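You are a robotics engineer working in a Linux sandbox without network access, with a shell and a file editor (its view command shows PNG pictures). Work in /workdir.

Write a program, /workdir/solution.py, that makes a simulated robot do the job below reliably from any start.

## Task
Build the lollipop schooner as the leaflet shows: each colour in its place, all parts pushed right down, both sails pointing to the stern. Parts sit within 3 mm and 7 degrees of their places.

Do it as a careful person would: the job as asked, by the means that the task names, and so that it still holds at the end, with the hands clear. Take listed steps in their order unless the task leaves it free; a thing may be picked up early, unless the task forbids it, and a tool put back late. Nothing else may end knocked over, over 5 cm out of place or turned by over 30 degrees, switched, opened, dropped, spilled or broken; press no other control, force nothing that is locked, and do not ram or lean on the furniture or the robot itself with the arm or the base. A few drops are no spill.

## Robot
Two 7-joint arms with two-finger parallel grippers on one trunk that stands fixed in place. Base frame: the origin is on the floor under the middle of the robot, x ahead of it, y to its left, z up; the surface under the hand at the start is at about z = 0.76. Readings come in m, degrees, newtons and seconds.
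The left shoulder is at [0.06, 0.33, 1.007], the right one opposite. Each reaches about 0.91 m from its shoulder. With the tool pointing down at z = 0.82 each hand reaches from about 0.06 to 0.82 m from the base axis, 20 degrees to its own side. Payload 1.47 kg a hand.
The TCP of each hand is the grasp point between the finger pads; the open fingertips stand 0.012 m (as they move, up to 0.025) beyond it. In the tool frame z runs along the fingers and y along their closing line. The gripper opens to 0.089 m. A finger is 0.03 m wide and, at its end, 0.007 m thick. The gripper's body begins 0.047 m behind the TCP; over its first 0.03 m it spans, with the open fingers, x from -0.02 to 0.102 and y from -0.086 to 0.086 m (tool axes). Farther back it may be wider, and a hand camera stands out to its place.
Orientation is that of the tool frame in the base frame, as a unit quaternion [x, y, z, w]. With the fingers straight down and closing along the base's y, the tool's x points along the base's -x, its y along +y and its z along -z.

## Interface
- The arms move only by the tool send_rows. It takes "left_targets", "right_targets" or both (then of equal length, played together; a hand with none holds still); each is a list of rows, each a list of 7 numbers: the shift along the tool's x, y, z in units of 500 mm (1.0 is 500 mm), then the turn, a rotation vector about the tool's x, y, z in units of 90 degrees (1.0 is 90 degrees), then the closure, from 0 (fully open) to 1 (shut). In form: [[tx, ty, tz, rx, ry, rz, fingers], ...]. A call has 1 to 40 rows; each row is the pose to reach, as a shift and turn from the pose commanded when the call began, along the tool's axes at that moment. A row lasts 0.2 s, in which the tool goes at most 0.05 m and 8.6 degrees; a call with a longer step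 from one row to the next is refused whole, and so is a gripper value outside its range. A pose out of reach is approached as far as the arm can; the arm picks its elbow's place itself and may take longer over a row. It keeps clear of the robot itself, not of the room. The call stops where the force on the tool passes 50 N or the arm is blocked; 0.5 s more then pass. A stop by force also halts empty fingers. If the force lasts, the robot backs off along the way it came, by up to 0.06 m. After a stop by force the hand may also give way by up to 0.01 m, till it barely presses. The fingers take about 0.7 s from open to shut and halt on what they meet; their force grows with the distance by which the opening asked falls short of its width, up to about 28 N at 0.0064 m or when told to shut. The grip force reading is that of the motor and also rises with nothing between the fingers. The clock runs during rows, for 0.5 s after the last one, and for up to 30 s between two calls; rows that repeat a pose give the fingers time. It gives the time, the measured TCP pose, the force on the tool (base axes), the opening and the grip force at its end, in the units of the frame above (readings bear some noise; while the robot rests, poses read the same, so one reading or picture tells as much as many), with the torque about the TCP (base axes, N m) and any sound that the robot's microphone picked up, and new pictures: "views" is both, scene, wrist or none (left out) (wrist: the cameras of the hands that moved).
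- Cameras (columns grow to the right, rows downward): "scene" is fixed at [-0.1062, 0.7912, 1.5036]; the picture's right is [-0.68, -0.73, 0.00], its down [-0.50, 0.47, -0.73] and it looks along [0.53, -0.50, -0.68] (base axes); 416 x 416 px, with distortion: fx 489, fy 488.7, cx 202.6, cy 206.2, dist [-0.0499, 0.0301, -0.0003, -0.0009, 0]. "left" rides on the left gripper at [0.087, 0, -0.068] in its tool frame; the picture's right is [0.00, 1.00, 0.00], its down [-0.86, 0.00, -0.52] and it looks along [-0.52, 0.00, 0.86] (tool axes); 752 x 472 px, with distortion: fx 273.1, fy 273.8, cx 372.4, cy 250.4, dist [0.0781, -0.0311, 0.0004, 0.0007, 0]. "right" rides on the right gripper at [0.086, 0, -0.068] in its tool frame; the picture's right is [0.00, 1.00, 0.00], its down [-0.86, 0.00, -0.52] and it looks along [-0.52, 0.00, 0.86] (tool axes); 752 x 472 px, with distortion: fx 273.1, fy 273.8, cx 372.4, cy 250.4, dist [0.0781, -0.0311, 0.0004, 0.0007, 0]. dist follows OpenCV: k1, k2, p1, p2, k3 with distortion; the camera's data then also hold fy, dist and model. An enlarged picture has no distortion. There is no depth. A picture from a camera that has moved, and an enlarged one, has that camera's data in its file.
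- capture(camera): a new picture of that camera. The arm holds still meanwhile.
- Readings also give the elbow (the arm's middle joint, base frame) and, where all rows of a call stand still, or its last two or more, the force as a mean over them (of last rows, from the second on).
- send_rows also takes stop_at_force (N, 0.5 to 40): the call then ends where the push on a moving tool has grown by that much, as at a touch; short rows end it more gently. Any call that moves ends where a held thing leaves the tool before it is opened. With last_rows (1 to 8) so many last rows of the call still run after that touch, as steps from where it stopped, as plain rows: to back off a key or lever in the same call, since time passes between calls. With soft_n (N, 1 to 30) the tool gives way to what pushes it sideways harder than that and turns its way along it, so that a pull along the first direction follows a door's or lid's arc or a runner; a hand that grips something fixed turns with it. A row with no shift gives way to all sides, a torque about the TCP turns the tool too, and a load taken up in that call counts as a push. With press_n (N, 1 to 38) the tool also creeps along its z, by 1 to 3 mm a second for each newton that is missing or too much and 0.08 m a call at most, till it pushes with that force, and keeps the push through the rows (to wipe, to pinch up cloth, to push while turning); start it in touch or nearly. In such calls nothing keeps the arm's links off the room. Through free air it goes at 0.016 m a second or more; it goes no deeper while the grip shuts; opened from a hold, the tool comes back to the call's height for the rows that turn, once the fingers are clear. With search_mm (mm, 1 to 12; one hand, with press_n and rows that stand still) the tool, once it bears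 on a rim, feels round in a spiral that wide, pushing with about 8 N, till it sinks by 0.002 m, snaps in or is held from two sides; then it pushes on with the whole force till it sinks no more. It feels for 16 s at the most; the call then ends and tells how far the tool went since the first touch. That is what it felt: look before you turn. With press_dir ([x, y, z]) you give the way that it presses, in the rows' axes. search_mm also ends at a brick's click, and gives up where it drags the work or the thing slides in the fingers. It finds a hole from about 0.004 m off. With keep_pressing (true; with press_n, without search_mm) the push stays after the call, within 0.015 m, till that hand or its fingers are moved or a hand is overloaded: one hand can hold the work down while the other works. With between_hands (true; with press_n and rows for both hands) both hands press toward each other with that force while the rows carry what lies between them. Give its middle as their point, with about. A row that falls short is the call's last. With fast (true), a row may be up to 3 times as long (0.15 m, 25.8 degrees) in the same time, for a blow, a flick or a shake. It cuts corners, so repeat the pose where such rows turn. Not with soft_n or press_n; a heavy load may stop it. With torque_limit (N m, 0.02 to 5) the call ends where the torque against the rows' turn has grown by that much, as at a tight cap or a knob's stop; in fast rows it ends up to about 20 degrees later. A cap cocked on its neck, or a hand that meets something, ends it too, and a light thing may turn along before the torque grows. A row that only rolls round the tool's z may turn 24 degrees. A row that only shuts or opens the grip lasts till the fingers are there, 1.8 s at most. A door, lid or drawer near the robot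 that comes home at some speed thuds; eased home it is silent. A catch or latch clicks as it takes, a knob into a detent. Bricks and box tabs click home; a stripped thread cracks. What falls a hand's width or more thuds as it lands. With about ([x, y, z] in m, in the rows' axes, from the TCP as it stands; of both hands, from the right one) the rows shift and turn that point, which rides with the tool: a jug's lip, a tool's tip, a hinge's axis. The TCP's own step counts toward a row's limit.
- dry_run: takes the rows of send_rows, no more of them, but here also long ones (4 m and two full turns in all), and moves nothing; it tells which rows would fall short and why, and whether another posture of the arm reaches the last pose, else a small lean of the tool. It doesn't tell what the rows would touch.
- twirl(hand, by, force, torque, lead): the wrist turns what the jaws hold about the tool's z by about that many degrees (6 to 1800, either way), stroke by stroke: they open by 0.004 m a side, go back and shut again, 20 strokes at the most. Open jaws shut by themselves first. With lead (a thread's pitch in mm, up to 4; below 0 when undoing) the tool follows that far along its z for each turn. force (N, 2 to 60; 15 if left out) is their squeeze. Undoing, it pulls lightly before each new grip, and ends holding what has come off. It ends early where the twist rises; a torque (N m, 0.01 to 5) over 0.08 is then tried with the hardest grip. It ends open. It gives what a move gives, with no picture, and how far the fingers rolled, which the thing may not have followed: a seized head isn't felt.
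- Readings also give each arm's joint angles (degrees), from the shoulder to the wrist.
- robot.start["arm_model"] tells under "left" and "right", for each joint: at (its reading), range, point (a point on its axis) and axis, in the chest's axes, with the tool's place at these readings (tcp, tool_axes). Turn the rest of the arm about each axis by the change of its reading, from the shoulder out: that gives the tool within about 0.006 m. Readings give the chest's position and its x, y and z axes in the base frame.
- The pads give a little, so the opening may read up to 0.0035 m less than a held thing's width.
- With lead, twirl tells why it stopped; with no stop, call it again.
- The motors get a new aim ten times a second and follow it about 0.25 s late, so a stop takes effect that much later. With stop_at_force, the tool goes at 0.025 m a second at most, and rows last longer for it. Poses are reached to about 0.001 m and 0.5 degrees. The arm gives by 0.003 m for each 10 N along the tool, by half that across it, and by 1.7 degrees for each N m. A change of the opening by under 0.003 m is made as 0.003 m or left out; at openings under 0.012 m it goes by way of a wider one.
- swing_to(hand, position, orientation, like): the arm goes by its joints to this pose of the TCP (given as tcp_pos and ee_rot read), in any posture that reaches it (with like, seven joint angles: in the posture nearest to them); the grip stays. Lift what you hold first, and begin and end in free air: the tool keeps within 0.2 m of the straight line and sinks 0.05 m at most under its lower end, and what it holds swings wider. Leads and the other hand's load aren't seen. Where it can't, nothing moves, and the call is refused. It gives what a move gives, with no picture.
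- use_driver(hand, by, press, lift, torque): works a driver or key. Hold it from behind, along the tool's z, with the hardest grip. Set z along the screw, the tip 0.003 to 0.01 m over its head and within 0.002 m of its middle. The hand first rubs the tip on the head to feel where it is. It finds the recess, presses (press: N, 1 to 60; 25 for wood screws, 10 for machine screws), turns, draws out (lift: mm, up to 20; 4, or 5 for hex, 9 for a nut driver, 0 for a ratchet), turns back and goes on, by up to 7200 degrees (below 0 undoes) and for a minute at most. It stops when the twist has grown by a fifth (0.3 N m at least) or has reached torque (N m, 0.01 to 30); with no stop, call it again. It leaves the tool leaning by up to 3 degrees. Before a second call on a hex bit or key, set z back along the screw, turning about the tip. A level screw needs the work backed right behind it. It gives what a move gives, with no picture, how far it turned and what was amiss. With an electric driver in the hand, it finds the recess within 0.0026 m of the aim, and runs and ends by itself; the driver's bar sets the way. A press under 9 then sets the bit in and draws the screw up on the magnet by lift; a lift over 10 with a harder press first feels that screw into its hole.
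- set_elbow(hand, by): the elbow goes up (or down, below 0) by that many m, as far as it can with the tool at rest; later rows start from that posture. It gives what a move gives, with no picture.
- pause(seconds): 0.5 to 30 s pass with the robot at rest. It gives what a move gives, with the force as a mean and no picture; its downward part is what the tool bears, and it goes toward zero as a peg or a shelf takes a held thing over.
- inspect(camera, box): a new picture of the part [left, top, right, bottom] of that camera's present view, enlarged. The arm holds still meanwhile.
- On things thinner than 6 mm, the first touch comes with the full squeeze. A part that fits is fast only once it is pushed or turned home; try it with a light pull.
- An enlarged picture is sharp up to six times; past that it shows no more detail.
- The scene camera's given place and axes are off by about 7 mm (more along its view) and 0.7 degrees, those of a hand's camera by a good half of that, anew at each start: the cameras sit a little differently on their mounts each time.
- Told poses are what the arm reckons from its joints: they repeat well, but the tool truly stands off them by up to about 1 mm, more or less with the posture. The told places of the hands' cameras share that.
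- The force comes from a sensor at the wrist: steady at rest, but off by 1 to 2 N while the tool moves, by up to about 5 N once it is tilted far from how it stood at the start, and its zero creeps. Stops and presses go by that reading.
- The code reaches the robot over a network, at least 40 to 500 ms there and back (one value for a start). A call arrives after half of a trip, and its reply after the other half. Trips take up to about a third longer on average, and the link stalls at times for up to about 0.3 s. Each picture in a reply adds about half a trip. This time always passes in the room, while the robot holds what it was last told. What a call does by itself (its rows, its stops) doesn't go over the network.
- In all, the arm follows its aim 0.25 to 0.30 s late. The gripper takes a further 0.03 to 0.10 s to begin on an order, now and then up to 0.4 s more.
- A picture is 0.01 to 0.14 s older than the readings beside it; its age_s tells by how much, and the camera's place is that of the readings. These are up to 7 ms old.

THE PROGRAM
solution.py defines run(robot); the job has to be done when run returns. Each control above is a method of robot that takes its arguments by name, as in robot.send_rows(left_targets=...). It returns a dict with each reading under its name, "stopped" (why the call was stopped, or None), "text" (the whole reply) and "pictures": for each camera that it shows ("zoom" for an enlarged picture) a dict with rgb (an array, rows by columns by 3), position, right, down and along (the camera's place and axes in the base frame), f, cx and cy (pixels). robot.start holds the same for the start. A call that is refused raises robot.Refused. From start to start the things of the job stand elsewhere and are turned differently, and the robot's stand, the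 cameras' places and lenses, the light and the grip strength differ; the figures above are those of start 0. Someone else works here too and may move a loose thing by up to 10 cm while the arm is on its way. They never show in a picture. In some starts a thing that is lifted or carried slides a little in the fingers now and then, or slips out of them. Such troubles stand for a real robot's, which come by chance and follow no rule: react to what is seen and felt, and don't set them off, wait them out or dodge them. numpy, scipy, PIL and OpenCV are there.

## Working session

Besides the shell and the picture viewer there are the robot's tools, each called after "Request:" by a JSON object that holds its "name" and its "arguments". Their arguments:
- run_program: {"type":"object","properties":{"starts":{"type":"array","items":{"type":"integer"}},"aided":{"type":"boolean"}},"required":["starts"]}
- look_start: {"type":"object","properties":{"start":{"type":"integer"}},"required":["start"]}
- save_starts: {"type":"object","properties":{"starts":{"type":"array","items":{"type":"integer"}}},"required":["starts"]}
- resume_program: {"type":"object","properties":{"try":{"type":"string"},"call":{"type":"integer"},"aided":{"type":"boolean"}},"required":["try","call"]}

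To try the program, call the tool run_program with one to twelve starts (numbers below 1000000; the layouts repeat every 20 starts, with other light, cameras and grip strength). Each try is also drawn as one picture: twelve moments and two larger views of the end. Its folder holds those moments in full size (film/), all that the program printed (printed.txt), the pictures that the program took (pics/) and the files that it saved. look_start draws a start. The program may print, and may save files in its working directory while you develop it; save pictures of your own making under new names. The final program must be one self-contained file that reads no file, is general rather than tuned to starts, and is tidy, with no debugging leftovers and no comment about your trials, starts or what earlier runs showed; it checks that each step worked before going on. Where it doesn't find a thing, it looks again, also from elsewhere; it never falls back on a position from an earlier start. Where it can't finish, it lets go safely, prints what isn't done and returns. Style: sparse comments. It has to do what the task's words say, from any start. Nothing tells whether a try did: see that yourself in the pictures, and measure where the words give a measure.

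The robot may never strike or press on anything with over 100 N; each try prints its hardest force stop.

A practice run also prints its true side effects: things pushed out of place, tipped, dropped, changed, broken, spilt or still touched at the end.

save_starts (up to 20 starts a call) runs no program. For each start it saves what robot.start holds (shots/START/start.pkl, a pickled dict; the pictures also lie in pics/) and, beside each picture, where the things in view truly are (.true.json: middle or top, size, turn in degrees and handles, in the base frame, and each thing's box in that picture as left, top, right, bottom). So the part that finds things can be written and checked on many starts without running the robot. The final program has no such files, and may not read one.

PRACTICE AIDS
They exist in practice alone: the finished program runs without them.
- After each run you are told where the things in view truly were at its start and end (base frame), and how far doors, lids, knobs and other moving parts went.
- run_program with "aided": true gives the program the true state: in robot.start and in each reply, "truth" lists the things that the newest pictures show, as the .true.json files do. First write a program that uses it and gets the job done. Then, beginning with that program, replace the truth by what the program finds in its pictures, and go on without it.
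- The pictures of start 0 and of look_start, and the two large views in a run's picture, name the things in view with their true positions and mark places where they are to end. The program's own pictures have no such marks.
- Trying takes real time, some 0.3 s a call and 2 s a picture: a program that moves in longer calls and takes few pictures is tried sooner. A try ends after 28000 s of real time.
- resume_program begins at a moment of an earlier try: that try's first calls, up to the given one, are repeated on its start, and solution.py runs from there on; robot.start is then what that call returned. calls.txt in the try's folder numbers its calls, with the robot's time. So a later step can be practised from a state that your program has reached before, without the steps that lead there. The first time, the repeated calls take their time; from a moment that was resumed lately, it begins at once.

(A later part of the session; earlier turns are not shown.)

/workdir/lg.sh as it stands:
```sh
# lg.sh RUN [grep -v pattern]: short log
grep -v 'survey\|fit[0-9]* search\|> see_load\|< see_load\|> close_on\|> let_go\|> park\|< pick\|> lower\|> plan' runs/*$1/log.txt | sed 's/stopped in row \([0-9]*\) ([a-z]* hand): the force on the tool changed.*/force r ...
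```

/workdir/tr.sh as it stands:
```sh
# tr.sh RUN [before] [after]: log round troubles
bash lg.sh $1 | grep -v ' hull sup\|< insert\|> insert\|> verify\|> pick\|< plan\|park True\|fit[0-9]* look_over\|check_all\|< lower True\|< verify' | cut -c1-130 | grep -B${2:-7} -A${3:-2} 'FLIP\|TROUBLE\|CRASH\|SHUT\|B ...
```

Request:
{"name": "run_program", "arguments": {"starts": [123,125,127,132,133,134,135,136,137,139], "aided": true}}

```text
start 123: the program ran to its end; ended at 530 s after 270 calls; force stops 0; side effects: none; picture: runs/047_start123/film.png
truly, at the start (base frame, m): boat hull middle [0.514, 0.2, 0.789], turned -95.0 degrees; mast middle [0.385, 0.534, 0.867], turned -92.0 degrees; red sail middle [0.527, 0.441, 0.817], turned -92.0 degrees; yellow pennant middle [0.46, 0.664, 0.765], turned 0.0 degrees; mast middle [0.382, 0.459, 0.867], turned -92.0 degrees; white sail middle [0.462, 0.453, 0.817], turned -92.0 degrees; blue pennant middle [0.479, 0.604, 0.779], turned -24.0 degrees; red lollipop middle [0.492, 0.062, 0.773], turned 51.0 degrees; teal lollipop middle [0.617, -0.105, 0.769], turned -38.0 degrees; teal lollipop middle [0.497, -0.209, 0.782], turned 4.0 degrees; red lollipop middle [0.562, -0.125, 0.791], turned 85.0 degrees; white cabin middle [0.366, -0.007, 0.786], turned -136.0 degrees; small lifebuoy middle [0.367, -0.214, 0.775], turned 69.0 degrees; red rudder middle [0.468, -0.057, 0.775], turned -32.0 degrees; lollipop board middle [0.462, -0.115, 0.785], turned -90.0 degrees; rigging board middle [0.454, 0.511, 0.782], turned -92.0 degrees
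truly, at the end (base frame, m): boat hull middle [0.511, 0.197, 0.789], turned -98.0 degrees; mast middle [0.501, 0.121, 0.881], turned -166.0 degrees; red sail middle [0.527, 0.441, 0.817], turned -92.0 degrees; yellow pennant middle [0.46, 0.664, 0.765], turned 0.0 degrees; mast middle [0.515, 0.222, 0.881], turned -140.0 degrees; white sail middle [0.462, 0.454, 0.817], turned -92.0 degrees; blue pennant middle [0.479, 0.604, 0.779], turned -24.0 degrees; red lollipop middle [0.487, 0.059, 0.772], turned 44.0 degrees; teal lollipop middle [0.478, 0.205, 0.825], turned -36.0 degrees; teal lollipop middle [0.538, 0.149, 0.825], turned -163.0 degrees; red lollipop middle [0.544, 0.197, 0.825], turned 130.0 degrees; white cabin middle [0.522, 0.279, 0.827], turned -97.0 degrees; small lifebuoy middle [0.523, 0.279, 0.842], turned 173.0 degrees; red rudder middle [0.531, 0.346, 0.799], turned -98.0 degrees; rigging board middle [0.454, 0.511, 0.782], turned -92.0 degrees; schooner leaflet middle [0.72, 0.18, 0.893], turned -90.0 degrees
Trouble: the red lollipop cannot be taken.
Trouble: the red lollipop cannot be taken.
Trouble: the red lollipop cannot be taken.
Trouble: the red lollipop cannot be taken.
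Trouble: the red lollipop cannot be taken.
CAP
calls 270 time 530 real 881 cpu 116

start 125: the program ran to its end; ended at 814 s after 455 calls; force stops 0; side effects: none; picture: runs/047_start125/film.png
truly, at the start (base frame, m): boat hull middle [0.553, 0.075, 0.789], turned 5.0 degrees; mast middle [0.492, 0.385, 0.867], turned -90.0 degrees; red sail middle [0.637, 0.298, 0.817], turned -90.0 degrees; yellow pennant middle [0.467, 0.432, 0.779], turned 173.0 degrees; mast middle [0.492, 0.31, 0.867], turned -90.0 degrees; white sail middle [0.572, 0.308, 0.817], turned -90.0 degrees; blue pennant middle [0.413, 0.288, 0.764], turned 51.0 degrees; red lollipop middle [0.591, -0.142, 0.774], turned 178.0 degrees; teal lollipop middle [0.712, -0.221, 0.769], turned -153.0 degrees; teal lollipop middle [0.725, -0.283, 0.769], turned 83.0 degrees; red lollipop middle [0.595, -0.277, 0.782], turned 180.0 degrees; white cabin middle [0.465, -0.171, 0.786], turned -149.0 degrees; small lifebuoy middle [0.574, -0.377, 0.775], turned 15.0 degrees; red rudder middle [0.458, -0.317, 0.775], turned -78.0 degrees; lollipop board middle [0.562, -0.265, 0.785], turned -90.0 degrees; rigging board middle [0.562, 0.365, 0.782], turned -90.0 degrees
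truly, at the end (base frame, m): boat hull middle [0.553, 0.075, 0.789], turned 5.0 degrees; mast middle [0.526, 0.072, 0.881], turned -119.0 degrees; red sail middle [0.596, 0.078, 0.904], turned 6.0 degrees; yellow pennant middle [0.61, 0.079, 0.969], turned 6.0 degrees; mast middle [0.628, 0.081, 0.881], turned -105.0 degrees; white sail middle [0.483, 0.068, 0.903], turned 6.0 degrees; blue pennant middle [0.507, 0.071, 0.97], turned 5.0 degrees; red lollipop middle [0.547, 0.108, 0.825], turned 83.0 degrees; teal lollipop middle [0.594, 0.112, 0.825], turned -44.0 degrees; teal lollipop middle [0.554, 0.042, 0.825], turned -85.0 degrees; red lollipop middle [0.6, 0.045, 0.825], turned -156.0 degrees; white cabin middle [0.47, 0.067, 0.827], turned -175.0 degrees; small lifebuoy middle [0.47, 0.067, 0.842], turned 5.0 degrees; red rudder middle [0.404, 0.062, 0.799], turned 4.0 degrees; side plate middle [0.53, -0.69, 0.77], turned -90.0 degrees; rigging board middle [0.562, 0.365, 0.782], turned -90.0 degrees
The schooner is built.
calls 455 time 814 real 1269 cpu 120

start 127: the program ran to its end; ended at 746 s after 406 calls; force stops 0; side effects: none; picture: runs/047_start127/film.png
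truly, at the start (base frame, m): boat hull middle [0.427, 0.098, 0.789], turned -112.0 degrees; mast middle [0.392, 0.435, 0.867], turned -90.0 degrees; red sail middle [0.537, 0.348, 0.817], turned -90.0 degrees; yellow pennant middle [0.335, 0.497, 0.779], turned -51.0 degrees; mast middle [0.392, 0.36, 0.867], turned -90.0 degrees; white sail middle [0.472, 0.358, 0.817], turned -90.0 degrees; blue pennant middle [0.479, 0.529, 0.779], turned -141.0 degrees; red lollipop middle [0.577, -0.121, 0.79], turned -157.0 degrees; teal lollipop middle [0.571, -0.248, 0.79], turned 74.0 degrees; teal lollipop middle [0.486, -0.355, 0.778], turned 91.0 degrees; red lollipop middle [0.437, -0.292, 0.778], turned -136.0 degrees; white cabin middle [0.348, -0.203, 0.786], turned 60.0 degrees; small lifebuoy middle [0.466, -0.11, 0.775], turned -31.0 degrees; red rudder middle [0.405, -0.13, 0.775], turned 18.0 degrees; rigging board middle [0.462, 0.415, 0.782], turned -90.0 degrees; schooner leaflet middle [0.72, 0.08, 0.893], turned -90.0 degrees
truly, at the end (base frame, m): boat hull middle [0.427, 0.098, 0.789], turned -112.0 degrees; mast middle [0.399, 0.027, 0.881], turned -157.0 degrees; red sail middle [0.411, 0.057, 0.904], turned -112.0 degrees; yellow pennant middle [0.405, 0.044, 0.97], turned -112.0 degrees; mast middle [0.437, 0.123, 0.881], turned -113.0 degrees; white sail middle [0.452, 0.162, 0.904], turned -111.0 degrees; blue pennant middle [0.444, 0.14, 0.969], turned -112.0 degrees; red lollipop middle [0.459, 0.089, 0.825], turned 161.0 degrees; teal lollipop middle [0.442, 0.045, 0.825], turned 19.0 degrees; teal lollipop middle [0.397, 0.114, 0.825], turned 70.0 degrees; red lollipop middle [0.379, 0.069, 0.825], turned -167.0 degrees; white cabin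 middle [0.457, 0.175, 0.827], turned -112.0 degrees; small lifebuoy middle [0.458, 0.175, 0.842], turned 68.0 degrees; red rudder middle [0.482, 0.237, 0.799], turned -112.0 degrees; side plate middle [0.43, -0.64, 0.77], turned -90.0 degrees; rigging board middle [0.462, 0.415, 0.782], turned -90.0 degrees
Trouble: the lifebuoy is not where it was.
The schooner is built.
calls 406 time 746 real 1189 cpu 130

start 132: the program ran to its end; ended at 761 s after 414 calls; force stops 0; side effects: none; picture: runs/047_start132/film.png
truly, at the start (base frame, m): boat hull middle [0.438, 0.053, 0.789], turned -93.0 degrees; mast middle [0.34, 0.374, 0.867], turned -90.0 degrees; red sail middle [0.485, 0.287, 0.817], turned -90.0 degrees; yellow pennant middle [0.31, 0.467, 0.779], turned 46.0 degrees; mast middle [0.34, 0.299, 0.867], turned -90.0 degrees; white sail middle [0.42, 0.297, 0.817], turned -90.0 degrees; blue pennant middle [0.446, 0.51, 0.77], turned -167.0 degrees; red lollipop middle [0.38, -0.294, 0.778], turned 23.0 degrees; teal lollipop middle [0.424, -0.279, 0.778], turned -171.0 degrees; teal lollipop middle [0.42, -0.335, 0.782], turned -166.0 degrees; red lollipop middle [0.489, -0.291, 0.793], turned -169.0 degrees; white cabin middle [0.312, -0.184, 0.786], turned 11.0 degrees; small lifebuoy middle [0.296, -0.328, 0.775], turned 43.0 degrees; red rudder middle [0.299, -0.385, 0.774], turned 161.0 degrees; rigging board middle [0.41, 0.354, 0.782], turned -90.0 degrees; lollipop board middle [0.388, -0.256, 0.785], turned -91.0 degrees
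truly, at the end (base frame, m): boat hull middle [0.438, 0.053, 0.789], turned -93.0 degrees; mast middle [0.439, 0.08, 0.881], turned -118.0 degrees; red sail middle [0.436, 0.011, 0.904], turned -93.0 degrees; yellow pennant middle [0.435, -0.002, 0.969], turned -93.0 degrees; mast middle [0.434, -0.021, 0.881], turned -126.0 degrees; white sail middle [0.442, 0.122, 0.904], turned -94.0 degrees; blue pennant middle [0.44, 0.098, 0.97], turned -93.0 degrees; red lollipop middle [0.404, 0.009, 0.825], turned -61.0 degrees; teal lollipop middle [0.406, 0.058, 0.825], turned 172.0 degrees; teal lollipop middle [0.469, 0.007, 0.825], turned -138.0 degrees; red lollipop middle [0.472, 0.055, 0.825], turned 111.0 degrees; white cabin middle [0.442, 0.136, 0.827], turned 87.0 degrees; small lifebuoy middle [0.442, 0.136, 0.842], turned 177.0 degrees; red rudder middle [0.445, 0.203, 0.799], turned -92.0 degrees; rigging board middle [0.41, 0.354, 0.782], turned -90.0 degrees; side plate middle [0.38, -0.69, 0.77], turned -90.0 degrees
The schooner is built.
calls 414 time 761 real 1219 cpu 149

start 133: the program ran to its end; ended at 791 s after 444 calls; force stops 0; side effects: none; picture: runs/047_start133/film.png
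truly, at the start (base frame, m): boat hull middle [0.483, 0.244, 0.789], turned -101.0 degrees; mast middle [0.439, 0.576, 0.867], turned -90.0 degrees; red sail middle [0.585, 0.489, 0.817], turned -90.0 degrees; yellow pennant middle [0.56, 0.699, 0.77], turned 172.0 degrees; mast middle [0.44, 0.501, 0.867], turned -90.0 degrees; white sail middle [0.52, 0.499, 0.817], turned -90.0 degrees; blue pennant middle [0.386, 0.577, 0.779], turned 23.0 degrees; red lollipop middle [0.62, 0.048, 0.782], turned 26.0 degrees; teal lollipop middle [0.543, -0.04, 0.778], turned -10.0 degrees; teal lollipop middle [0.516, -0.121, 0.778], turned 178.0 degrees; red lollipop middle [0.562, -0.098, 0.794], turned -63.0 degrees; white cabin middle [0.415, -0.17, 0.786], turned -80.0 degrees; small lifebuoy middle [0.549, -0.188, 0.775], turned 171.0 degrees; red rudder middle [0.469, -0.233, 0.766], turned 145.0 degrees; lollipop board middle [0.512, -0.065, 0.785], turned -90.0 degrees; rigging board middle [0.509, 0.556, 0.782], turned -90.0 degrees
truly, at the end (base frame, m): boat hull middle [0.483, 0.244, 0.789], turned -101.0 degrees; mast middle [0.469, 0.17, 0.881], turned -160.0 degrees; red sail middle [0.477, 0.202, 0.904], turned -104.0 degrees; yellow pennant middle [0.473, 0.189, 0.969], turned -101.0 degrees; mast middle [0.488, 0.271, 0.881], turned -115.0 degrees; white sail middle [0.496, 0.312, 0.904], turned -102.0 degrees; blue pennant middle [0.49, 0.289, 0.97], turned -100.0 degrees; red lollipop middle [0.442, 0.207, 0.825], turned 109.0 degrees; teal lollipop middle [0.451, 0.254, 0.825], turned 103.0 degrees; teal lollipop middle [0.508, 0.194, 0.825], turned -139.0 degrees; red lollipop middle [0.516, 0.24, 0.825], turned 100.0 degrees; white cabin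 middle [0.498, 0.325, 0.827], turned 79.0 degrees; small lifebuoy middle [0.499, 0.325, 0.842], turned -101.0 degrees; red rudder middle [0.511, 0.392, 0.799], turned -100.0 degrees; rigging board middle [0.509, 0.557, 0.782], turned -90.0 degrees; side plate middle [0.48, -0.49, 0.77], turned -90.0 degrees
Trouble: the rudder cannot be passed to the other hand.
The schooner is built.
calls 444 time 791 real 1207 cpu 130

start 134: the program ran to its end; ended at 708 s after 387 calls; force stops 0; side effects: none; picture: runs/047_start134/film.png
truly, at the start (base frame, m): boat hull middle [0.422, 0.255, 0.789], turned 102.0 degrees; mast middle [0.372, 0.612, 0.867], turned -90.0 degrees; red sail middle [0.517, 0.525, 0.817], turned -90.0 degrees; yellow pennant middle [0.465, 0.676, 0.779], turned -152.0 degrees; mast middle [0.372, 0.537, 0.867], turned -90.0 degrees; white sail middle [0.452, 0.535, 0.817], turned -90.0 degrees; blue pennant middle [0.39, 0.688, 0.779], turned -169.0 degrees; red lollipop middle [0.558, 0.044, 0.782], turned 25.0 degrees; teal lollipop middle [0.53, -0.041, 0.811], turned -91.0 degrees; teal lollipop middle [0.564, -0.158, 0.778], turned -2.0 degrees; red lollipop middle [0.633, -0.08, 0.769], turned -93.0 degrees; white cabin middle [0.469, -0.095, 0.786], turned -175.0 degrees; small lifebuoy middle [0.384, -0.057, 0.775], turned -64.0 degrees; red rudder middle [0.37, -0.151, 0.775], turned 23.0 degrees; lollipop board middle [0.456, -0.069, 0.785], turned -91.0 degrees; rigging board middle [0.442, 0.592, 0.782], turned -90.0 degrees
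truly, at the end (base frame, m): boat hull middle [0.422, 0.255, 0.789], turned 102.0 degrees; mast middle [0.427, 0.229, 0.881], turned -146.0 degrees; red sail middle [0.412, 0.298, 0.904], turned 103.0 degrees; yellow pennant middle [0.409, 0.313, 0.97], turned 103.0 degrees; mast middle [0.405, 0.33, 0.881], turned -124.0 degrees; white sail middle [0.435, 0.188, 0.904], turned 101.0 degrees; blue pennant middle [0.431, 0.211, 0.969], turned 102.0 degrees; red lollipop middle [0.445, 0.306, 0.825], turned -41.0 degrees; teal lollipop middle [0.379, 0.292, 0.825], turned -10.0 degrees; teal lollipop middle [0.455, 0.26, 0.825], turned -156.0 degrees; red lollipop middle [0.39, 0.246, 0.825], turned 6.0 degrees; white cabin middle [0.44, 0.174, 0.827], turned -78.0 degrees; small lifebuoy middle [0.44, 0.174, 0.842], turned 13.0 degrees; red rudder middle [0.454, 0.109, 0.799], turned 102.0 degrees; side plate middle [0.43, -0.49, 0.77], turned -90.0 degrees; rigging board middle [0.442, 0.592, 0.782], turned -90.0 degrees
The schooner is built.
calls 387 time 708 real 1093 cpu 105

start 135: the program ran to its end; ended at 751 s after 432 calls; force stops 0; side effects: none; picture: runs/047_start135/film.png
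truly, at the start (base frame, m): boat hull middle [0.475, 0.145, 0.789], turned -95.0 degrees; mast middle [0.435, 0.488, 0.867], turned -88.0 degrees; red sail middle [0.583, 0.405, 0.817], turned -88.0 degrees; yellow pennant middle [0.544, 0.529, 0.779], turned -113.0 degrees; mast middle [0.438, 0.413, 0.867], turned -88.0 degrees; white sail middle [0.518, 0.413, 0.817], turned -88.0 degrees; blue pennant middle [0.415, 0.379, 0.779], turned -176.0 degrees; red lollipop middle [0.669, -0.127, 0.769], turned -155.0 degrees; teal lollipop middle [0.647, -0.189, 0.774], turned -86.0 degrees; teal lollipop middle [0.662, -0.309, 0.773], turned 130.0 degrees; red lollipop middle [0.52, -0.203, 0.778], turned -138.0 degrees; white cabin middle [0.526, -0.104, 0.786], turned 42.0 degrees; small lifebuoy middle [0.387, -0.157, 0.773], turned -30.0 degrees; red rudder middle [0.527, -0.263, 0.775], turned 25.0 degrees; rigging board middle [0.506, 0.47, 0.782], turned -88.0 degrees; lollipop board middle [0.512, -0.165, 0.785], turned -90.0 degrees
truly, at the end (base frame, m): boat hull middle [0.475, 0.145, 0.789], turned -95.0 degrees; mast middle [0.469, 0.069, 0.881], turned -138.0 degrees; red sail middle [0.472, 0.101, 0.904], turned -95.0 degrees; yellow pennant middle [0.471, 0.086, 0.97], turned -94.0 degrees; mast middle [0.478, 0.172, 0.881], turned -106.0 degrees; white sail middle [0.482, 0.215, 0.903], turned -95.0 degrees; blue pennant middle [0.48, 0.191, 0.97], turned -95.0 degrees; red lollipop middle [0.439, 0.103, 0.825], turned -48.0 degrees; teal lollipop middle [0.504, 0.097, 0.825], turned 167.0 degrees; teal lollipop middle [0.443, 0.151, 0.825], turned 44.0 degrees; red lollipop middle [0.51, 0.145, 0.825], turned 124.0 degrees; white cabin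 middle [0.483, 0.228, 0.827], turned 85.0 degrees; small lifebuoy middle [0.483, 0.228, 0.842], turned -95.0 degrees; red rudder middle [0.488, 0.294, 0.799], turned -94.0 degrees; rigging board middle [0.506, 0.47, 0.782], turned -88.0 degrees; side plate middle [0.48, -0.59, 0.77], turned -90.0 degrees
The schooner is built.
calls 432 time 751 real 1196 cpu 115

start 136: the program ran to its end; ended at 1037 s after 490 calls; force stops 0; side effects: none; picture: runs/047_start136/film.png
truly, at the start (base frame, m): boat hull middle [0.348, 0.055, 0.789], turned -99.0 degrees; mast middle [0.342, 0.385, 0.867], turned -90.0 degrees; red sail middle [0.487, 0.298, 0.817], turned -90.0 degrees; yellow pennant middle [0.274, 0.254, 0.765], turned 92.0 degrees; mast middle [0.342, 0.31, 0.867], turned -90.0 degrees; white sail middle [0.422, 0.308, 0.817], turned -90.0 degrees; blue pennant middle [0.419, 0.4, 0.779], turned -86.0 degrees; red lollipop middle [0.481, -0.206, 0.811], turned -94.0 degrees; teal lollipop middle [0.475, -0.267, 0.811], turned -94.0 degrees; teal lollipop middle [0.454, -0.493, 0.769], turned -148.0 degrees; red lollipop middle [0.472, -0.326, 0.811], turned -94.0 degrees; white cabin middle [0.391, -0.337, 0.786], turned -143.0 degrees; small lifebuoy middle [0.417, -0.182, 0.775], turned 110.0 degrees; red rudder middle [0.425, -0.244, 0.775], turned 137.0 degrees; lollipop board middle [0.399, -0.291, 0.785], turned -94.0 degrees; rigging board middle [0.412, 0.365, 0.782], turned -90.0 degrees
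truly, at the end (base frame, m): boat hull middle [0.348, 0.055, 0.789], turned -99.0 degrees; mast middle [0.353, 0.082, 0.881], turned -133.0 degrees; red sail middle [0.342, 0.012, 0.904], turned -100.0 degrees; yellow pennant middle [0.34, -0.001, 0.969], turned -99.0 degrees; mast middle [0.337, -0.02, 0.881], turned -137.0 degrees; white sail middle [0.361, 0.123, 0.903], turned -100.0 degrees; blue pennant middle [0.356, 0.1, 0.969], turned -99.0 degrees; red lollipop middle [0.381, 0.052, 0.825], turned 50.0 degrees; teal lollipop middle [0.374, 0.004, 0.825], turned -102.0 degrees; teal lollipop middle [0.315, 0.064, 0.825], turned 144.0 degrees; red lollipop middle [0.309, 0.015, 0.825], turned 36.0 degrees; white cabin middle [0.361, 0.137, 0.827], turned -99.0 degrees; small lifebuoy middle [0.361, 0.137, 0.842], turned 81.0 degrees; red rudder middle [0.372, 0.203, 0.799], turned -99.0 degrees; side plate middle [0.38, -0.69, 0.77], turned -90.0 degrees; rigging board middle [0.412, 0.365, 0.782], turned -90.0 degrees
Trouble: no hold on the rudder.
The schooner is built.
calls 490 time 1037 real 1483 cpu 153

start 137: the program ran to its end; ended at 834 s after 405 calls; force stops 0; side effects: none; picture: runs/047_start137/film.png
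truly, at the start (base frame, m): boat hull middle [0.49, 0.1, 0.789], turned -44.0 degrees; mast middle [0.421, 0.422, 0.867], turned -88.0 degrees; red sail middle [0.568, 0.339, 0.817], turned -88.0 degrees; yellow pennant middle [0.552, 0.431, 0.779], turned -11.0 degrees; mast middle [0.423, 0.347, 0.867], turned -88.0 degrees; white sail middle [0.503, 0.347, 0.817], turned -88.0 degrees; blue pennant middle [0.411, 0.507, 0.779], turned 114.0 degrees; red lollipop middle [0.557, -0.108, 0.782], turned 145.0 degrees; teal lollipop middle [0.532, -0.154, 0.782], turned 14.0 degrees; teal lollipop middle [0.492, -0.459, 0.769], turned -30.0 degrees; red lollipop middle [0.575, -0.243, 0.811], turned -93.0 degrees; white cabin middle [0.477, -0.131, 0.786], turned -99.0 degrees; small lifebuoy middle [0.51, -0.287, 0.775], turned -130.0 degrees; red rudder middle [0.445, -0.235, 0.775], turned -89.0 degrees; rigging board middle [0.491, 0.405, 0.782], turned -88.0 degrees; striped menu card middle [0.744, 0.456, 0.802], turned -55.0 degrees
truly, at the end (base frame, m): boat hull middle [0.49, 0.1, 0.789], turned -44.0 degrees; mast middle [0.544, 0.048, 0.881], turned -137.0 degrees; red sail middle [0.521, 0.07, 0.904], turned -43.0 degrees; yellow pennant middle [0.531, 0.06, 0.97], turned -44.0 degrees; mast middle [0.47, 0.119, 0.881], turned -119.0 degrees; white sail middle [0.439, 0.148, 0.903], turned -44.0 degrees; blue pennant middle [0.456, 0.131, 0.97], turned -42.0 degrees; red lollipop middle [0.5, 0.046, 0.825], turned 75.0 degrees; teal lollipop middle [0.466, 0.078, 0.825], turned 77.0 degrees; teal lollipop middle [0.544, 0.093, 0.825], turned -18.0 degrees; red lollipop middle [0.512, 0.126, 0.825], turned -180.0 degrees; white cabin middle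 [0.43, 0.157, 0.827], turned -44.0 degrees; small lifebuoy middle [0.431, 0.157, 0.842], turned -44.0 degrees; red rudder middle [0.381, 0.204, 0.799], turned -44.0 degrees; side plate middle [0.48, -0.64, 0.77], turned -90.0 degrees; rigging board middle [0.491, 0.405, 0.782], turned -88.0 degrees
Trouble: the cabin is not where it was.
The schooner is built.
calls 405 time 833 real 1202 cpu 120

start 139: the program ran to its end; ended at 930 s after 484 calls; force stops 0; side effects: none; picture: runs/047_start139/film.png
truly, at the start (base frame, m): boat hull middle [0.524, 0.191, 0.789], turned -93.0 degrees; mast middle [0.384, 0.548, 0.867], turned -93.0 degrees; red sail middle [0.523, 0.452, 0.817], turned -93.0 degrees; yellow pennant middle [0.481, 0.582, 0.779], turned -128.0 degrees; mast middle [0.379, 0.473, 0.867], turned -93.0 degrees; white sail middle [0.459, 0.466, 0.817], turned -93.0 degrees; blue pennant middle [0.425, 0.622, 0.779], turned 143.0 degrees; red lollipop middle [0.538, -0.026, 0.811], turned -90.0 degrees; teal lollipop middle [0.64, -0.099, 0.769], turned 33.0 degrees; teal lollipop middle [0.474, -0.199, 0.778], turned 39.0 degrees; red lollipop middle [0.466, -0.294, 0.769], turned -33.0 degrees; white cabin middle [0.41, -0.113, 0.786], turned 73.0 degrees; small lifebuoy middle [0.344, -0.15, 0.775], turned 111.0 degrees; red rudder middle [0.358, -0.242, 0.789], turned 28.0 degrees; rigging board middle [0.453, 0.523, 0.782], turned -93.0 degrees; lollipop board middle [0.462, -0.115, 0.785], turned -90.0 degrees
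truly, at the end (base frame, m): boat hull middle [0.524, 0.191, 0.789], turned -93.0 degrees; mast middle [0.526, 0.218, 0.881], turned -94.0 degrees; red sail middle [0.523, 0.148, 0.904], turned -94.0 degrees; yellow pennant middle [0.521, 0.134, 0.97], turned -90.0 degrees; mast middle [0.521, 0.116, 0.881], turned -139.0 degrees; white sail middle [0.527, 0.26, 0.904], turned -92.0 degrees; blue pennant middle [0.526, 0.236, 0.97], turned -92.0 degrees; red lollipop middle [0.557, 0.194, 0.825], turned 151.0 degrees; teal lollipop middle [0.492, 0.196, 0.825], turned 100.0 degrees; teal lollipop middle [0.555, 0.145, 0.825], turned -172.0 degrees; red lollipop middle [0.489, 0.149, 0.825], turned -61.0 degrees; white cabin middle [0.528, 0.275, 0.827], turned 87.0 degrees; small lifebuoy middle [0.528, 0.275, 0.842], turned 178.0 degrees; red rudder middle [0.531, 0.341, 0.799], turned -92.0 degrees; side plate middle [0.43, -0.54, 0.77], turned -90.0 degrees; rigging board middle [0.453, 0.524, 0.782], turned -93.0 degrees
Trouble: the red lollipop cannot be passed to the other hand.
The schooner is built.
calls 484 time 930 real 1429 cpu 157
```

```bash
cd /workdir; bash lg.sh 047_start123 | grep -v ' hull sup\|< insert\|> insert\|> verify\|> pick\|< plan\|park True\|check_all\|< lower True\|< verify' | tail -n 62 | cut -c1-130; ls runs/047_start123/*.pkl; ls runs/047_start123/ov | tail -8
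```

```text
 133 270 fit20 look_over white sail sup 0.65/891 moved[ 0.6 0.4 -1.2] 0.4deg err[ 1.3 0.1 -0.7] tilt 1/1
 133 270 fit21 look_over red sail sup 0.55/574 moved[ 0.7 0.2 -1.3] 1.0deg err[ 0.6 -0.8 -0.3] tilt 2/1
 133 270 fit22 look_over yellow pennant sup 0.78/243 moved[ 1. 1.6 -1.6] 3.5deg err[ 1. 0.1 -1.7] tilt 90/90
 133 270 fit23 look_over blue pennant sup 0.68/213 moved[-0.1 1.3 -1.6] 2.0deg err[ 0.9 -0.3 -1.3] tilt 2/0
 133 270 > locate mast
 133 270 > mount mast main mast left cost 0.2 w10 tilts [0, 0] at[ 0. 0. 125.7]
 136 287 BACKOUT left
 140 292 fit25 look_again mast sup 0.66/197 moved[ 0.2 -1.3 0.3] 0.4deg err[ 1.5 -0.6 -0.7] tilt 0/0
 142 297 < close_on True width 10.0
 148 308 fit26 see_load mast sup 0.73/217 moved[ 0.6 -1.4 0.9] 0.9deg err[-0.1 -1.2 0. ] tilt 0/0
 151 310 fit27 see_load mast sup 0.72/204 moved[-0. -0. -0.4] 0.5deg err[ 0.7 -0.4 -0.3] tilt 0/0
 152 312 STOP send_rows force row 5
 159 326 fit28 verify mast sup 0.78/477 moved[ 0.3 -0. 0.4] 2.0deg err[ 0.5 -0.7 -0.3] tilt 0/0
 159 326 > mount mast foremast left cost 0.2 w10 tilts [0, 0] at[ 0. 0. 119.7]
 167 340 fit29 look_again mast sup 0.68/201 moved[ 0.1 0.8 -0. ] 0.3deg err[ 1.4 0.4 -0.9] tilt 0/0
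 169 345 < close_on True width 10.0
 177 361 fit30 see_load mast sup 0.72/255 moved[1.2 0.5 1.5] 1.7deg err[1.6 0.1 1.1] tilt 1/1
 180 363 fit31 see_load mast sup 0.73/290 moved[-0. -0.1 -0.2] 0.4deg err[1.6 0.7 0.7] tilt 0/0
 181 366 STOP send_rows force row 4
 186 372 fit32 verify mast sup 0.75/488 moved[0.1 0.4 0.3] 2.2deg err[1.5 0.7 0.3] tilt 0/0
 186 372 > mount red lollipop aft port lollipop left cost 1.1 w26 tilts [16, 30] at[13.5 -0. 11.4]
 193 388 fit33 look_again red lollipop sup 0.74/188 moved[-0.7 0.3 -0.3] 1.8deg err[1.3 1. 0.5] tilt 47/45
 195 393 < close_on True width 25.6
 202 404 fit34 see_load red lollipop sup 0.71/297 moved[-1.1 1.7 -1.4] 2.0deg err[-1.3 1.9 -1.3] tilt 1/2
 210 421 fit35 see_load red lollipop sup 0.77/445 moved[ 1.4 -0.5 0.7] 1.6deg err[ 0.8 1. -0.4] tilt 1/1
 211 424 STOP send_rows force row 10
 215 428 fit36 verify red lollipop sup 0.69/384 moved[-1.8 1.8 -0.2] 2.1deg err[-0.3 1.5 -0.1] tilt 1/2
 215 428 > mount teal lollipop fore port lollipop right cost 3.1 w26 tilts [13, 76] at[-13.8 -5.5 11.8]
 219 439 fit37 look_again teal lollipop sup 0.77/260 moved[-0.4 -0.2 -0.3] 1.0deg err[-0.4 0.9 1. ] tilt 91/90
 221 444 < close_on True width 25.6
 233 465 fit38 see_load teal lollipop sup 0.64/353 moved[ 0.5 0.5 -0.4] 0.4deg err[ 1.3 0.2 -1. ] tilt 0/1
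 237 470 fit39 see_load teal lollipop sup 0.60/392 moved[-0.6 0.7 -0.7] 1.1deg err[ 0.4 1.2 -1.3] tilt 1/1
 242 477 fit40 verify teal lollipop sup 0.71/453 moved[ 0.6 -0.4 -0. ] 1.0deg err[ 1.6 -0.1 -0. ] tilt 0/0
 242 477 > mount teal lollipop aft starboard lollipop right cost 2.2 w26 tilts [5, 75] at[15.3 -0. 7.2]
 247 490 fit41 look_again teal lollipop sup 0.83/260 moved[-0.2 -0. -0. ] 0.4deg err[0.2 0.1 0.8] tilt 80/80
 249 495 < close_on True width 25.6
 259 513 fit42 see_load teal lollipop sup 0.66/416 moved[2.5 1.4 2. ] 1.0deg err[0.7 1.8 0.7] tilt 1/0
 263 519 fit43 see_load teal lollipop sup 0.69/497 moved[0.6 0.5 0.3] 1.3deg err[1.9 1.4 1.1] tilt 1/2
 264 522 STOP send_rows force row 10
 270 530 fit44 verify teal lollipop sup 0.72/469 moved[ 0.5 -0.7 0.4] 2.1deg err[ 1.4 1.4 -0.1] tilt 2/2
 270 530 > free red lollipop
 270 530 > push red lollipop
 270 530 < push False 
 270 530 TROUBLE the red lollipop cannot be taken
 270 530 > free red lollipop
 270 530 > push red lollipop
 270 530 < push False 
 270 530 TROUBLE the red lollipop cannot be taken
 270 530 > free red lollipop
 270 530 > push red lollipop
 270 530 < push False 
 270 530 TROUBLE the red lollipop cannot be taken
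 270 530 > free red lollipop
 270 530 > push red lollipop
 270 530 < push False 
 270 530 TROUBLE the red lollipop cannot be taken
 270 530 > free red lollipop
 270 530 > push red lollipop
 270 530 < push False 
 270 530 TROUBLE the red lollipop cannot be taken
 270 530 CAP
 270 530 END real 881 cpu 116
runs/047_start123/state100.pkl
runs/047_start123/state122.pkl
runs/047_start123/state159.pkl
runs/047_start123/state186.pkl
runs/047_start123/state215.pkl
runs/047_start123/state242.pkl
runs/047_start123/state270.pkl
runs/047_start123/state76.pkl
037_look_again.jpg
038_see_load.jpg
039_see_load.jpg
040_verify.jpg
041_look_again.jpg
042_see_load.jpg
043_see_load.jpg
044_verify.jpg
```

```bash
cd /workdir && bash lg.sh 047_start123 | grep -v '< insert\|> insert\|> verify\|> pick\|< plan\|park True\|check_all\|< verify' | head -n 62 | cut -c1-130; ls runs/047_start123/pics | head -14 | tr '\n' ' '; python3 - <<'E'
import cv2,numpy as np,glob
fs=sorted(glob.glob('runs/047_start123/pics/*.png'))
ims=[cv2.resize(cv2.imread(f),(752,472)) for f in fs[5:9]]
cv2.imwrite('v/a.png',np.vstack([np.hstack(ims[:2]),np.hstack(ims[2:])]))
E
```

```text
 35 77 > mount rudder rudder right cost 1.3 w38 tilts [7] at[-6. 21.9 16. ]
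 40 94 fit6 look_again rudder sup 0.71/228 moved[ 0.4 -0.2 -0.1] 3.2deg err[ 0.7 -0. 0.1] tilt 86/84
 42 100 < close_on True width 38.0
 43 103 > pass_on right rudder
 51 116 fit7 see_load rudder sup 0.69/311 moved[-0.6 -1.7 -0.5] 1.5deg err[-0.3 -0.5 -0.9] tilt 69/69
 53 121 < close_on True width 14.0
 55 124 < pass_on left 
 67 142 fit8 see_load rudder sup 0.74/326 moved[-1.5 0.4 -0. ] 0.6deg err[ 0. 0.6 -0.4] tilt 1/0
 67 142 fit8 see_load hull sup 0.75/256 moved[-1.2 0.7 -1. ] 0.2deg err[-0.8 0.3 -0.5] tilt 0/0
 70 145 fit9 see_load rudder sup 0.68/272 moved[-0.1 -0.5 1.1] 0.7deg err[-0.8 0.3 -0.6] tilt 1/1
 70 145 fit9 see_load hull sup 0.75/215 moved[-0.2 -0.3 -0.8] 0.1deg err[-1. -0. -0.3] tilt 0/0
 71 147 STOP send_rows force row 5
 72 150 STOP send_rows force row 8
 72 150 < lower True left [-0.2 0.6 1.1] F[-0.3 1.2 0.5] w14.0
 76 153 fit10 verify rudder sup 0.69/306 moved[1. 0.2 0.6] 1.3deg err[ 0.3 -0.3 -0.4] tilt 0/0
 76 153 fit10 verify hull sup 0.80/166 moved[ 0.2 -0.3 -0.8] 0.1deg err[-0.8 -0.2 -0.3] tilt 0/0
 76 153 > mount cabin cabin left cost 0.3 w42 tilts [1, 0] at[-8. 0. 33.5]
 82 166 fit11 look_again cabin sup 0.76/190 moved[ 0.6 -0.5 -0.1] 1.4deg err[ 1.2 -0.5 0.2] tilt 1/0
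 84 171 < close_on True width 42.0
 90 183 fit12 see_load cabin sup 0.73/288 moved[ 1.5 -1.5 -0.8] 0.6deg err[ 1.8 0.3 -0.6] tilt 1/1
 90 183 fit12 see_load hull sup 0.84/246 moved[ 1.8 0.4 -0.6] 0.1deg err[ 0.9 0.2 -0.1] tilt 0/0
 93 186 fit13 see_load cabin sup 0.70/289 moved[-0. -0. -0.] 0.2deg err[ 1.2 0.3 -0.7] tilt 0/0
 93 186 fit13 see_load hull sup 0.81/267 moved[ 0.1 -0.5 -0.7] 0.0deg err[ 1. -0.3 -0.2] tilt 0/0
 94 188 STOP send_rows force row 5
 95 190 STOP send_rows force row 3
 96 208 STOP send_rows None {'press_n': 8, 'search_mm': 4, 'press_dir': [-0.0036996832522693916, 0.007265074670565626, 0.999966764
 96 208 < lower True left [ 1.9 -3.1 -0.6] F[4.7 2.5 3.9] w41.6
 100 211 fit14 verify cabin sup 0.77/378 moved[ 1.8 -2.5 0.3] 2.3deg err[1.7 0.4 0.1] tilt 0/0
 100 211 fit14 verify hull sup 0.82/321 moved[-2.3 -2.3 -0.6] 2.8deg err[ 1.7 0.4 -0.1] tilt 0/0
 100 211 > mount lifebuoy lifebuoy left cost 3.2 w40 tilts [3, 0] at[ 0. -0. -18.7]
 107 226 fit15 look_again lifebuoy sup 0.78/260 moved[-0.1 0.7 -0.2] 2.8deg err[ 0.5 1.2 -0.1] tilt 0/0
 109 231 < close_on True width 40.0
 114 242 fit16 see_load lifebuoy sup 0.68/486 moved[-1.6 -0.5 -0.4] 0.3deg err[-1.1 0.5 -0.3] tilt 0/0
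 114 242 fit16 see_load hull sup 0.83/134 moved[-1.9 -0. 0. ] 0.0deg err[-0.3 0.4 0.5] tilt 0/0
 117 244 fit17 see_load lifebuoy sup 0.70/504 moved[-0. -0.1 0. ] 0.3deg err[-1.3 -0.4 -0.6] tilt 0/0
 117 244 fit17 see_load hull sup 0.82/138 moved[-0.3 -0.1 0. ] 0.0deg err[-0.6 0.3 0.5] tilt 0/0
 118 247 STOP send_rows force row 7
 118 247 < lower True left [-0.2 -0.5 0. ] F[-0.6 0.7 0.6] w40.0
 122 250 fit18 verify lifebuoy sup 0.76/479 moved[ 0.7 -0.3 -0.6] 0.3deg err[-1. -0.2 -0.6] tilt 0/0
 122 250 fit18 verify hull sup 0.82/214 moved[ 0.4 0.1 -0.4] 0.1deg err[-0.2 0.4 0.1] tilt 0/0
 122 250 > locate mast
 122 250 > look_over [454.7 510.7 785. ] 0.125 0
 133 270 fit19 look_over rigging board sup 0.77/1040 moved[ 0.6 0.2 -1.6] 0.1deg err[ 1.3 -0.2 -1.1] tilt 0/0
 133 270 fit20 look_over white sail sup 0.65/891 moved[ 0.6 0.4 -1.2] 0.4deg err[ 1.3 0.1 -0.7] tilt 1/1
 133 270 fit21 look_over red sail sup 0.55/574 moved[ 0.7 0.2 -1.3] 1.0deg err[ 0.6 -0.8 -0.3] tilt 2/1
 133 270 fit22 look_over yellow pennant sup 0.78/243 moved[ 1. 1.6 -1.6] 3.5deg err[ 1. 0.1 -1.7] tilt 90/90
 133 270 fit23 look_over blue pennant sup 0.68/213 moved[-0.1 1.3 -1.6] 2.0deg err[ 0.9 -0.3 -1.3] tilt 2/0
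 133 270 > locate mast
 133 270 > mount mast main mast left cost 0.2 w10 tilts [0, 0] at[ 0. 0. 125.7]
 136 287 BACKOUT left
 140 292 fit25 look_again mast sup 0.66/197 moved[ 0.2 -1.3 0.3] 0.4deg err[ 1.5 -0.6 -0.7] tilt 0/0
 142 297 < close_on True width 10.0
 148 308 fit26 see_load mast sup 0.73/217 moved[ 0.6 -1.4 0.9] 0.9deg err[-0.1 -1.2 0. ] tilt 0/0
 148 308 fit26 see_load hull sup 0.84/390 moved[ 1.1 -0.7 -0.7] 0.0deg err[ 0.9 -0.3 -0.2] tilt 0/0
 151 310 fit27 see_load mast sup 0.72/204 moved[-0. -0. -0.4] 0.5deg err[ 0.7 -0.4 -0.3] tilt 0/0
 151 310 fit27 see_load hull sup 0.84/387 moved[ 0.1 -0.1 -0.6] 0.0deg err[ 0.9 -0.4 -0.1] tilt 0/0
 152 312 STOP send_rows force row 5
 153 315 < lower True left [-1.1 -0.9 0.3] F[-0.5 0.4 4.3] w10.0
 159 326 fit28 verify mast sup 0.78/477 moved[ 0.3 -0. 0.4] 2.0deg err[ 0.5 -0.7 -0.3] tilt 0/0
 159 326 fit28 verify hull sup 0.82/515 moved[ 0.1 0.1 -0.6] 0.2deg err[ 1. -0.3 -0.1] tilt 0/0
 159 326 > mount mast foremast left cost 0.2 w10 tilts [0, 0] at[ 0. 0. 119.7]
 167 340 fit29 look_again mast sup 0.68/201 moved[ 0.1 0.8 -0. ] 0.3deg err[ 1.4 0.4 -0.9] tilt 0/0
000_left.json 000_left.png 000_right.json 000_right.png 000_scene.json 000_scene.png 008_left.json 008_left.png 009_right.json 009_right.png 012_right.json 012_right.png 014_right.json 014_right.png 
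```

View /workdir/v/a.png

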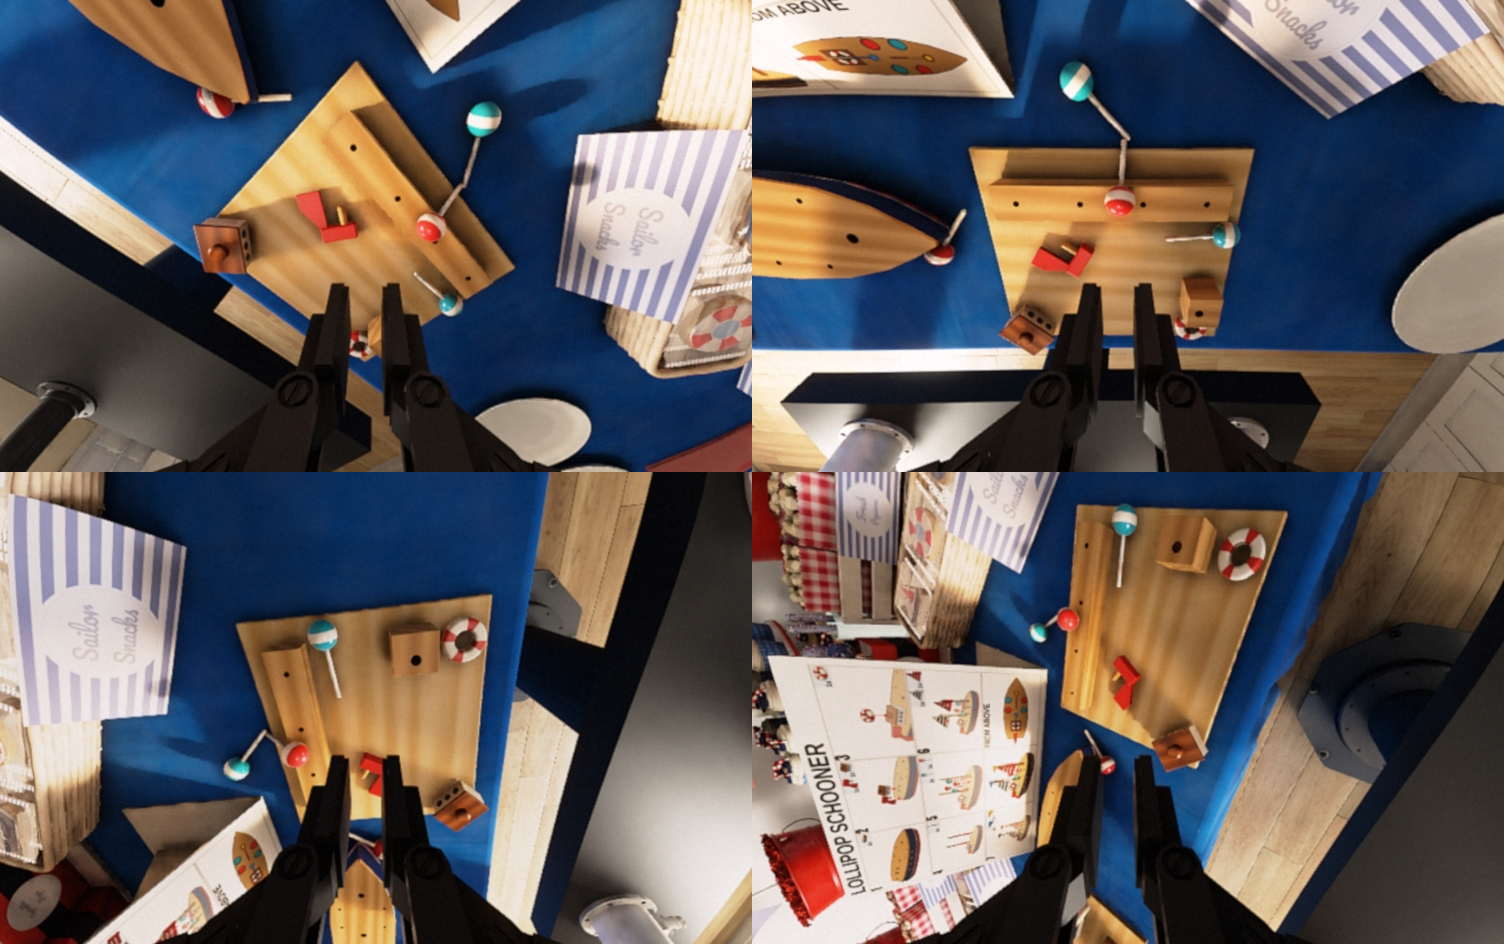

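```bash
cd /workdir && for r in 127 133 136 137 139; do echo == $r; bash tr.sh 047_start$r 5 2; done; grep -h "> push\|> free\|> locate" runs/047_*/log.txt | awk '{$1="";$2="";print}' | sort | uniq -c; for r in runs/047_*; do echo "$r: $(awk '/> insert/{p=$6" "$7" "$8} /search_mm|it sank/{printf "[%s] ", p} /< lower False/{printf "MISS(%s) ", p}' $r/log.txt)"; done
```

```text
== 127
 96 192 fit13 see_load cabin sup 0.72/293 moved[0. 0.4 0.4] 0.2deg err[-0.5 0.7 0.9] tilt 0/0
 97 195 STOP send_rows force row 6
 101 198 fit14 verify cabin sup 0.74/447 moved[ 0.2 -0.3 0.8] 0.4deg err[0.1 0.4 1.3] tilt 0/0
 101 198 > mount lifebuoy lifebuoy right cost 3.2 w40 tilts [1, 0] at[ 0. -0. -18.7]
 106 210 fit15 look_again lifebuoy sup 0.04/260 moved[ 0.7 2.4 -0.3] 0.2deg err[56.3 56.8 -0.3] tilt 1/0
 106 210 TROUBLE the lifebuoy is not where it was
 106 210 > locate lifebuoy
 106 210 > look_over [ 466.3 -107.2 785. ] 0.125 0
== 133
 31 44 > mount rudder rudder left cost 5.5 w38 tilts [2, 90] at[ -6. -19.9 22. ]
 37 85 fit6 look_again rudder sup 0.75/260 moved[-1.2 -0.2 -0.8] 4.8deg err[-1.2 -0.1 0.5] tilt 84/84
 39 90 < close_on True width 38.0
 48 104 REFUSED swing_to it found no way there; nothing moved
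 50 106 REFUSED swing_to it found no way there; nothing moved
 52 107 REFUSED swing_to it found no way there; nothing moved
 58 118 fit7 see_load rudder sup 0.80/346 moved[ 0.9 -0.3 -0.6] 3.0deg err[-0.2 -0.4 -0.4] tilt 3/3
 59 119 > pass_on left rudder
 59 119 TROUBLE the rudder cannot be passed to the other hand
 59 119 > recover 
 61 126 > set_down left
== 136
 39 92 > mount rudder rudder right cost 2.2 w24 tilts [6] at[-29. 24.7 -36. ]
 45 109 fit6 look_again rudder sup 0.71/228 moved[ 0.3 0.1 -0.3] 0.6deg err[-0.1 0.2 0.1] tilt 84/84
 46 113 STOP send_rows force row 13
 48 116 SHUT 0.0 22.6
 50 120 < close_on False width 33.9
 50 120 TROUBLE no hold on the rudder
 50 120 > locate rudder
 50 120 > look_over [ 424.9 -243.8 785. ] 0.125 0
== 137
 48 113 fit8 see_load rudder sup 0.78/261 moved[ 0.2 -0.3 0.5] 0.7deg err[-0.2 -0.1 0.4] tilt 1/0
 49 117 STOP send_rows force row 9
 53 121 fit9 verify rudder sup 0.77/314 moved[-0.6 0.9 0.2] 0.2deg err[ 0.1 -0.3 0.2] tilt 0/0
 53 121 > mount cabin cabin right cost 0.2 w42 tilts [1, 0] at[ 0. 0. 33.5]
 62 138 fit10 look_again cabin sup 0.02/179 moved[-0.1 0.1 -0. ] 0.5deg err[ 47.4 -11.4 0.6] tilt 1/0
 62 138 TROUBLE the cabin is not where it was
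 62 138 > locate cabin
 62 138 > look_over [ 476.4 -131.4 785. ] 0.125 0
== 139
 210 398 STOP send_rows force row 5
 210 398 < lower False left [ 0.3 1. 22.5] F[ 0.3 -0.8 0.7] w25.7
 216 408 fit31 see_load red lollipop sup 0.70/463 moved[-0.7 0.3 0.3] 1.9deg err[-1.1 -0.4 -0.3] tilt 2/2
 223 421 fit32 see_load red lollipop sup 0.54/282 moved[ 1. -0.1 -0.5] 2.4deg err[ 0.5 1. -1. ] tilt 3/0
 224 423 > pass_on left aft port lollipop
 224 423 TROUBLE the red lollipop cannot be passed to the other hand
 224 423 > recover 
 226 428 > set_down left
      5   > free red lollipop
      1   > free rudder
      1   > free yellow pennant
      1   > locate cabin
      1   > locate lifebuoy
      2   > locate mast
      1   > locate red lollipop
      3   > locate rudder
      1   > locate yellow pennant
      5   > push red lollipop
      1   > push rudder
      1   > push yellow pennant
runs/047_start123: [cabin  ] 
runs/047_start125: [rudder  ] [foremast  ] MISS(aft port lollipop) MISS(aft port lollipop) MISS(aft port lollipop) MISS(aft starboard lollipop) MISS(aft starboard lollipop) MISS(fore starboard lollipop) 
runs/047_start127: 
runs/047_start132: [rudder  ] MISS(aft port lollipop) 
runs/047_start133: MISS(fore port lollipop) MISS(mainsail  ) 
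runs/047_start134: 
runs/047_start135: [cabin  ] MISS(aft port lollipop) MISS(aft port lollipop) MISS(aft port lollipop) MISS(aft port lollipop) MISS(aft port lollipop) 
runs/047_start136: [main mast ] MISS(mainsail  ) 
runs/047_start137: 
runs/047_start139: [cabin  ] MISS(aft port lollipop) MISS(aft port lollipop) MISS(aft port lollipop) MISS(aft port lollipop) MISS(aft port lollipop) MISS(aft port lollipop) MISS(fore starboard lollipop) 
```

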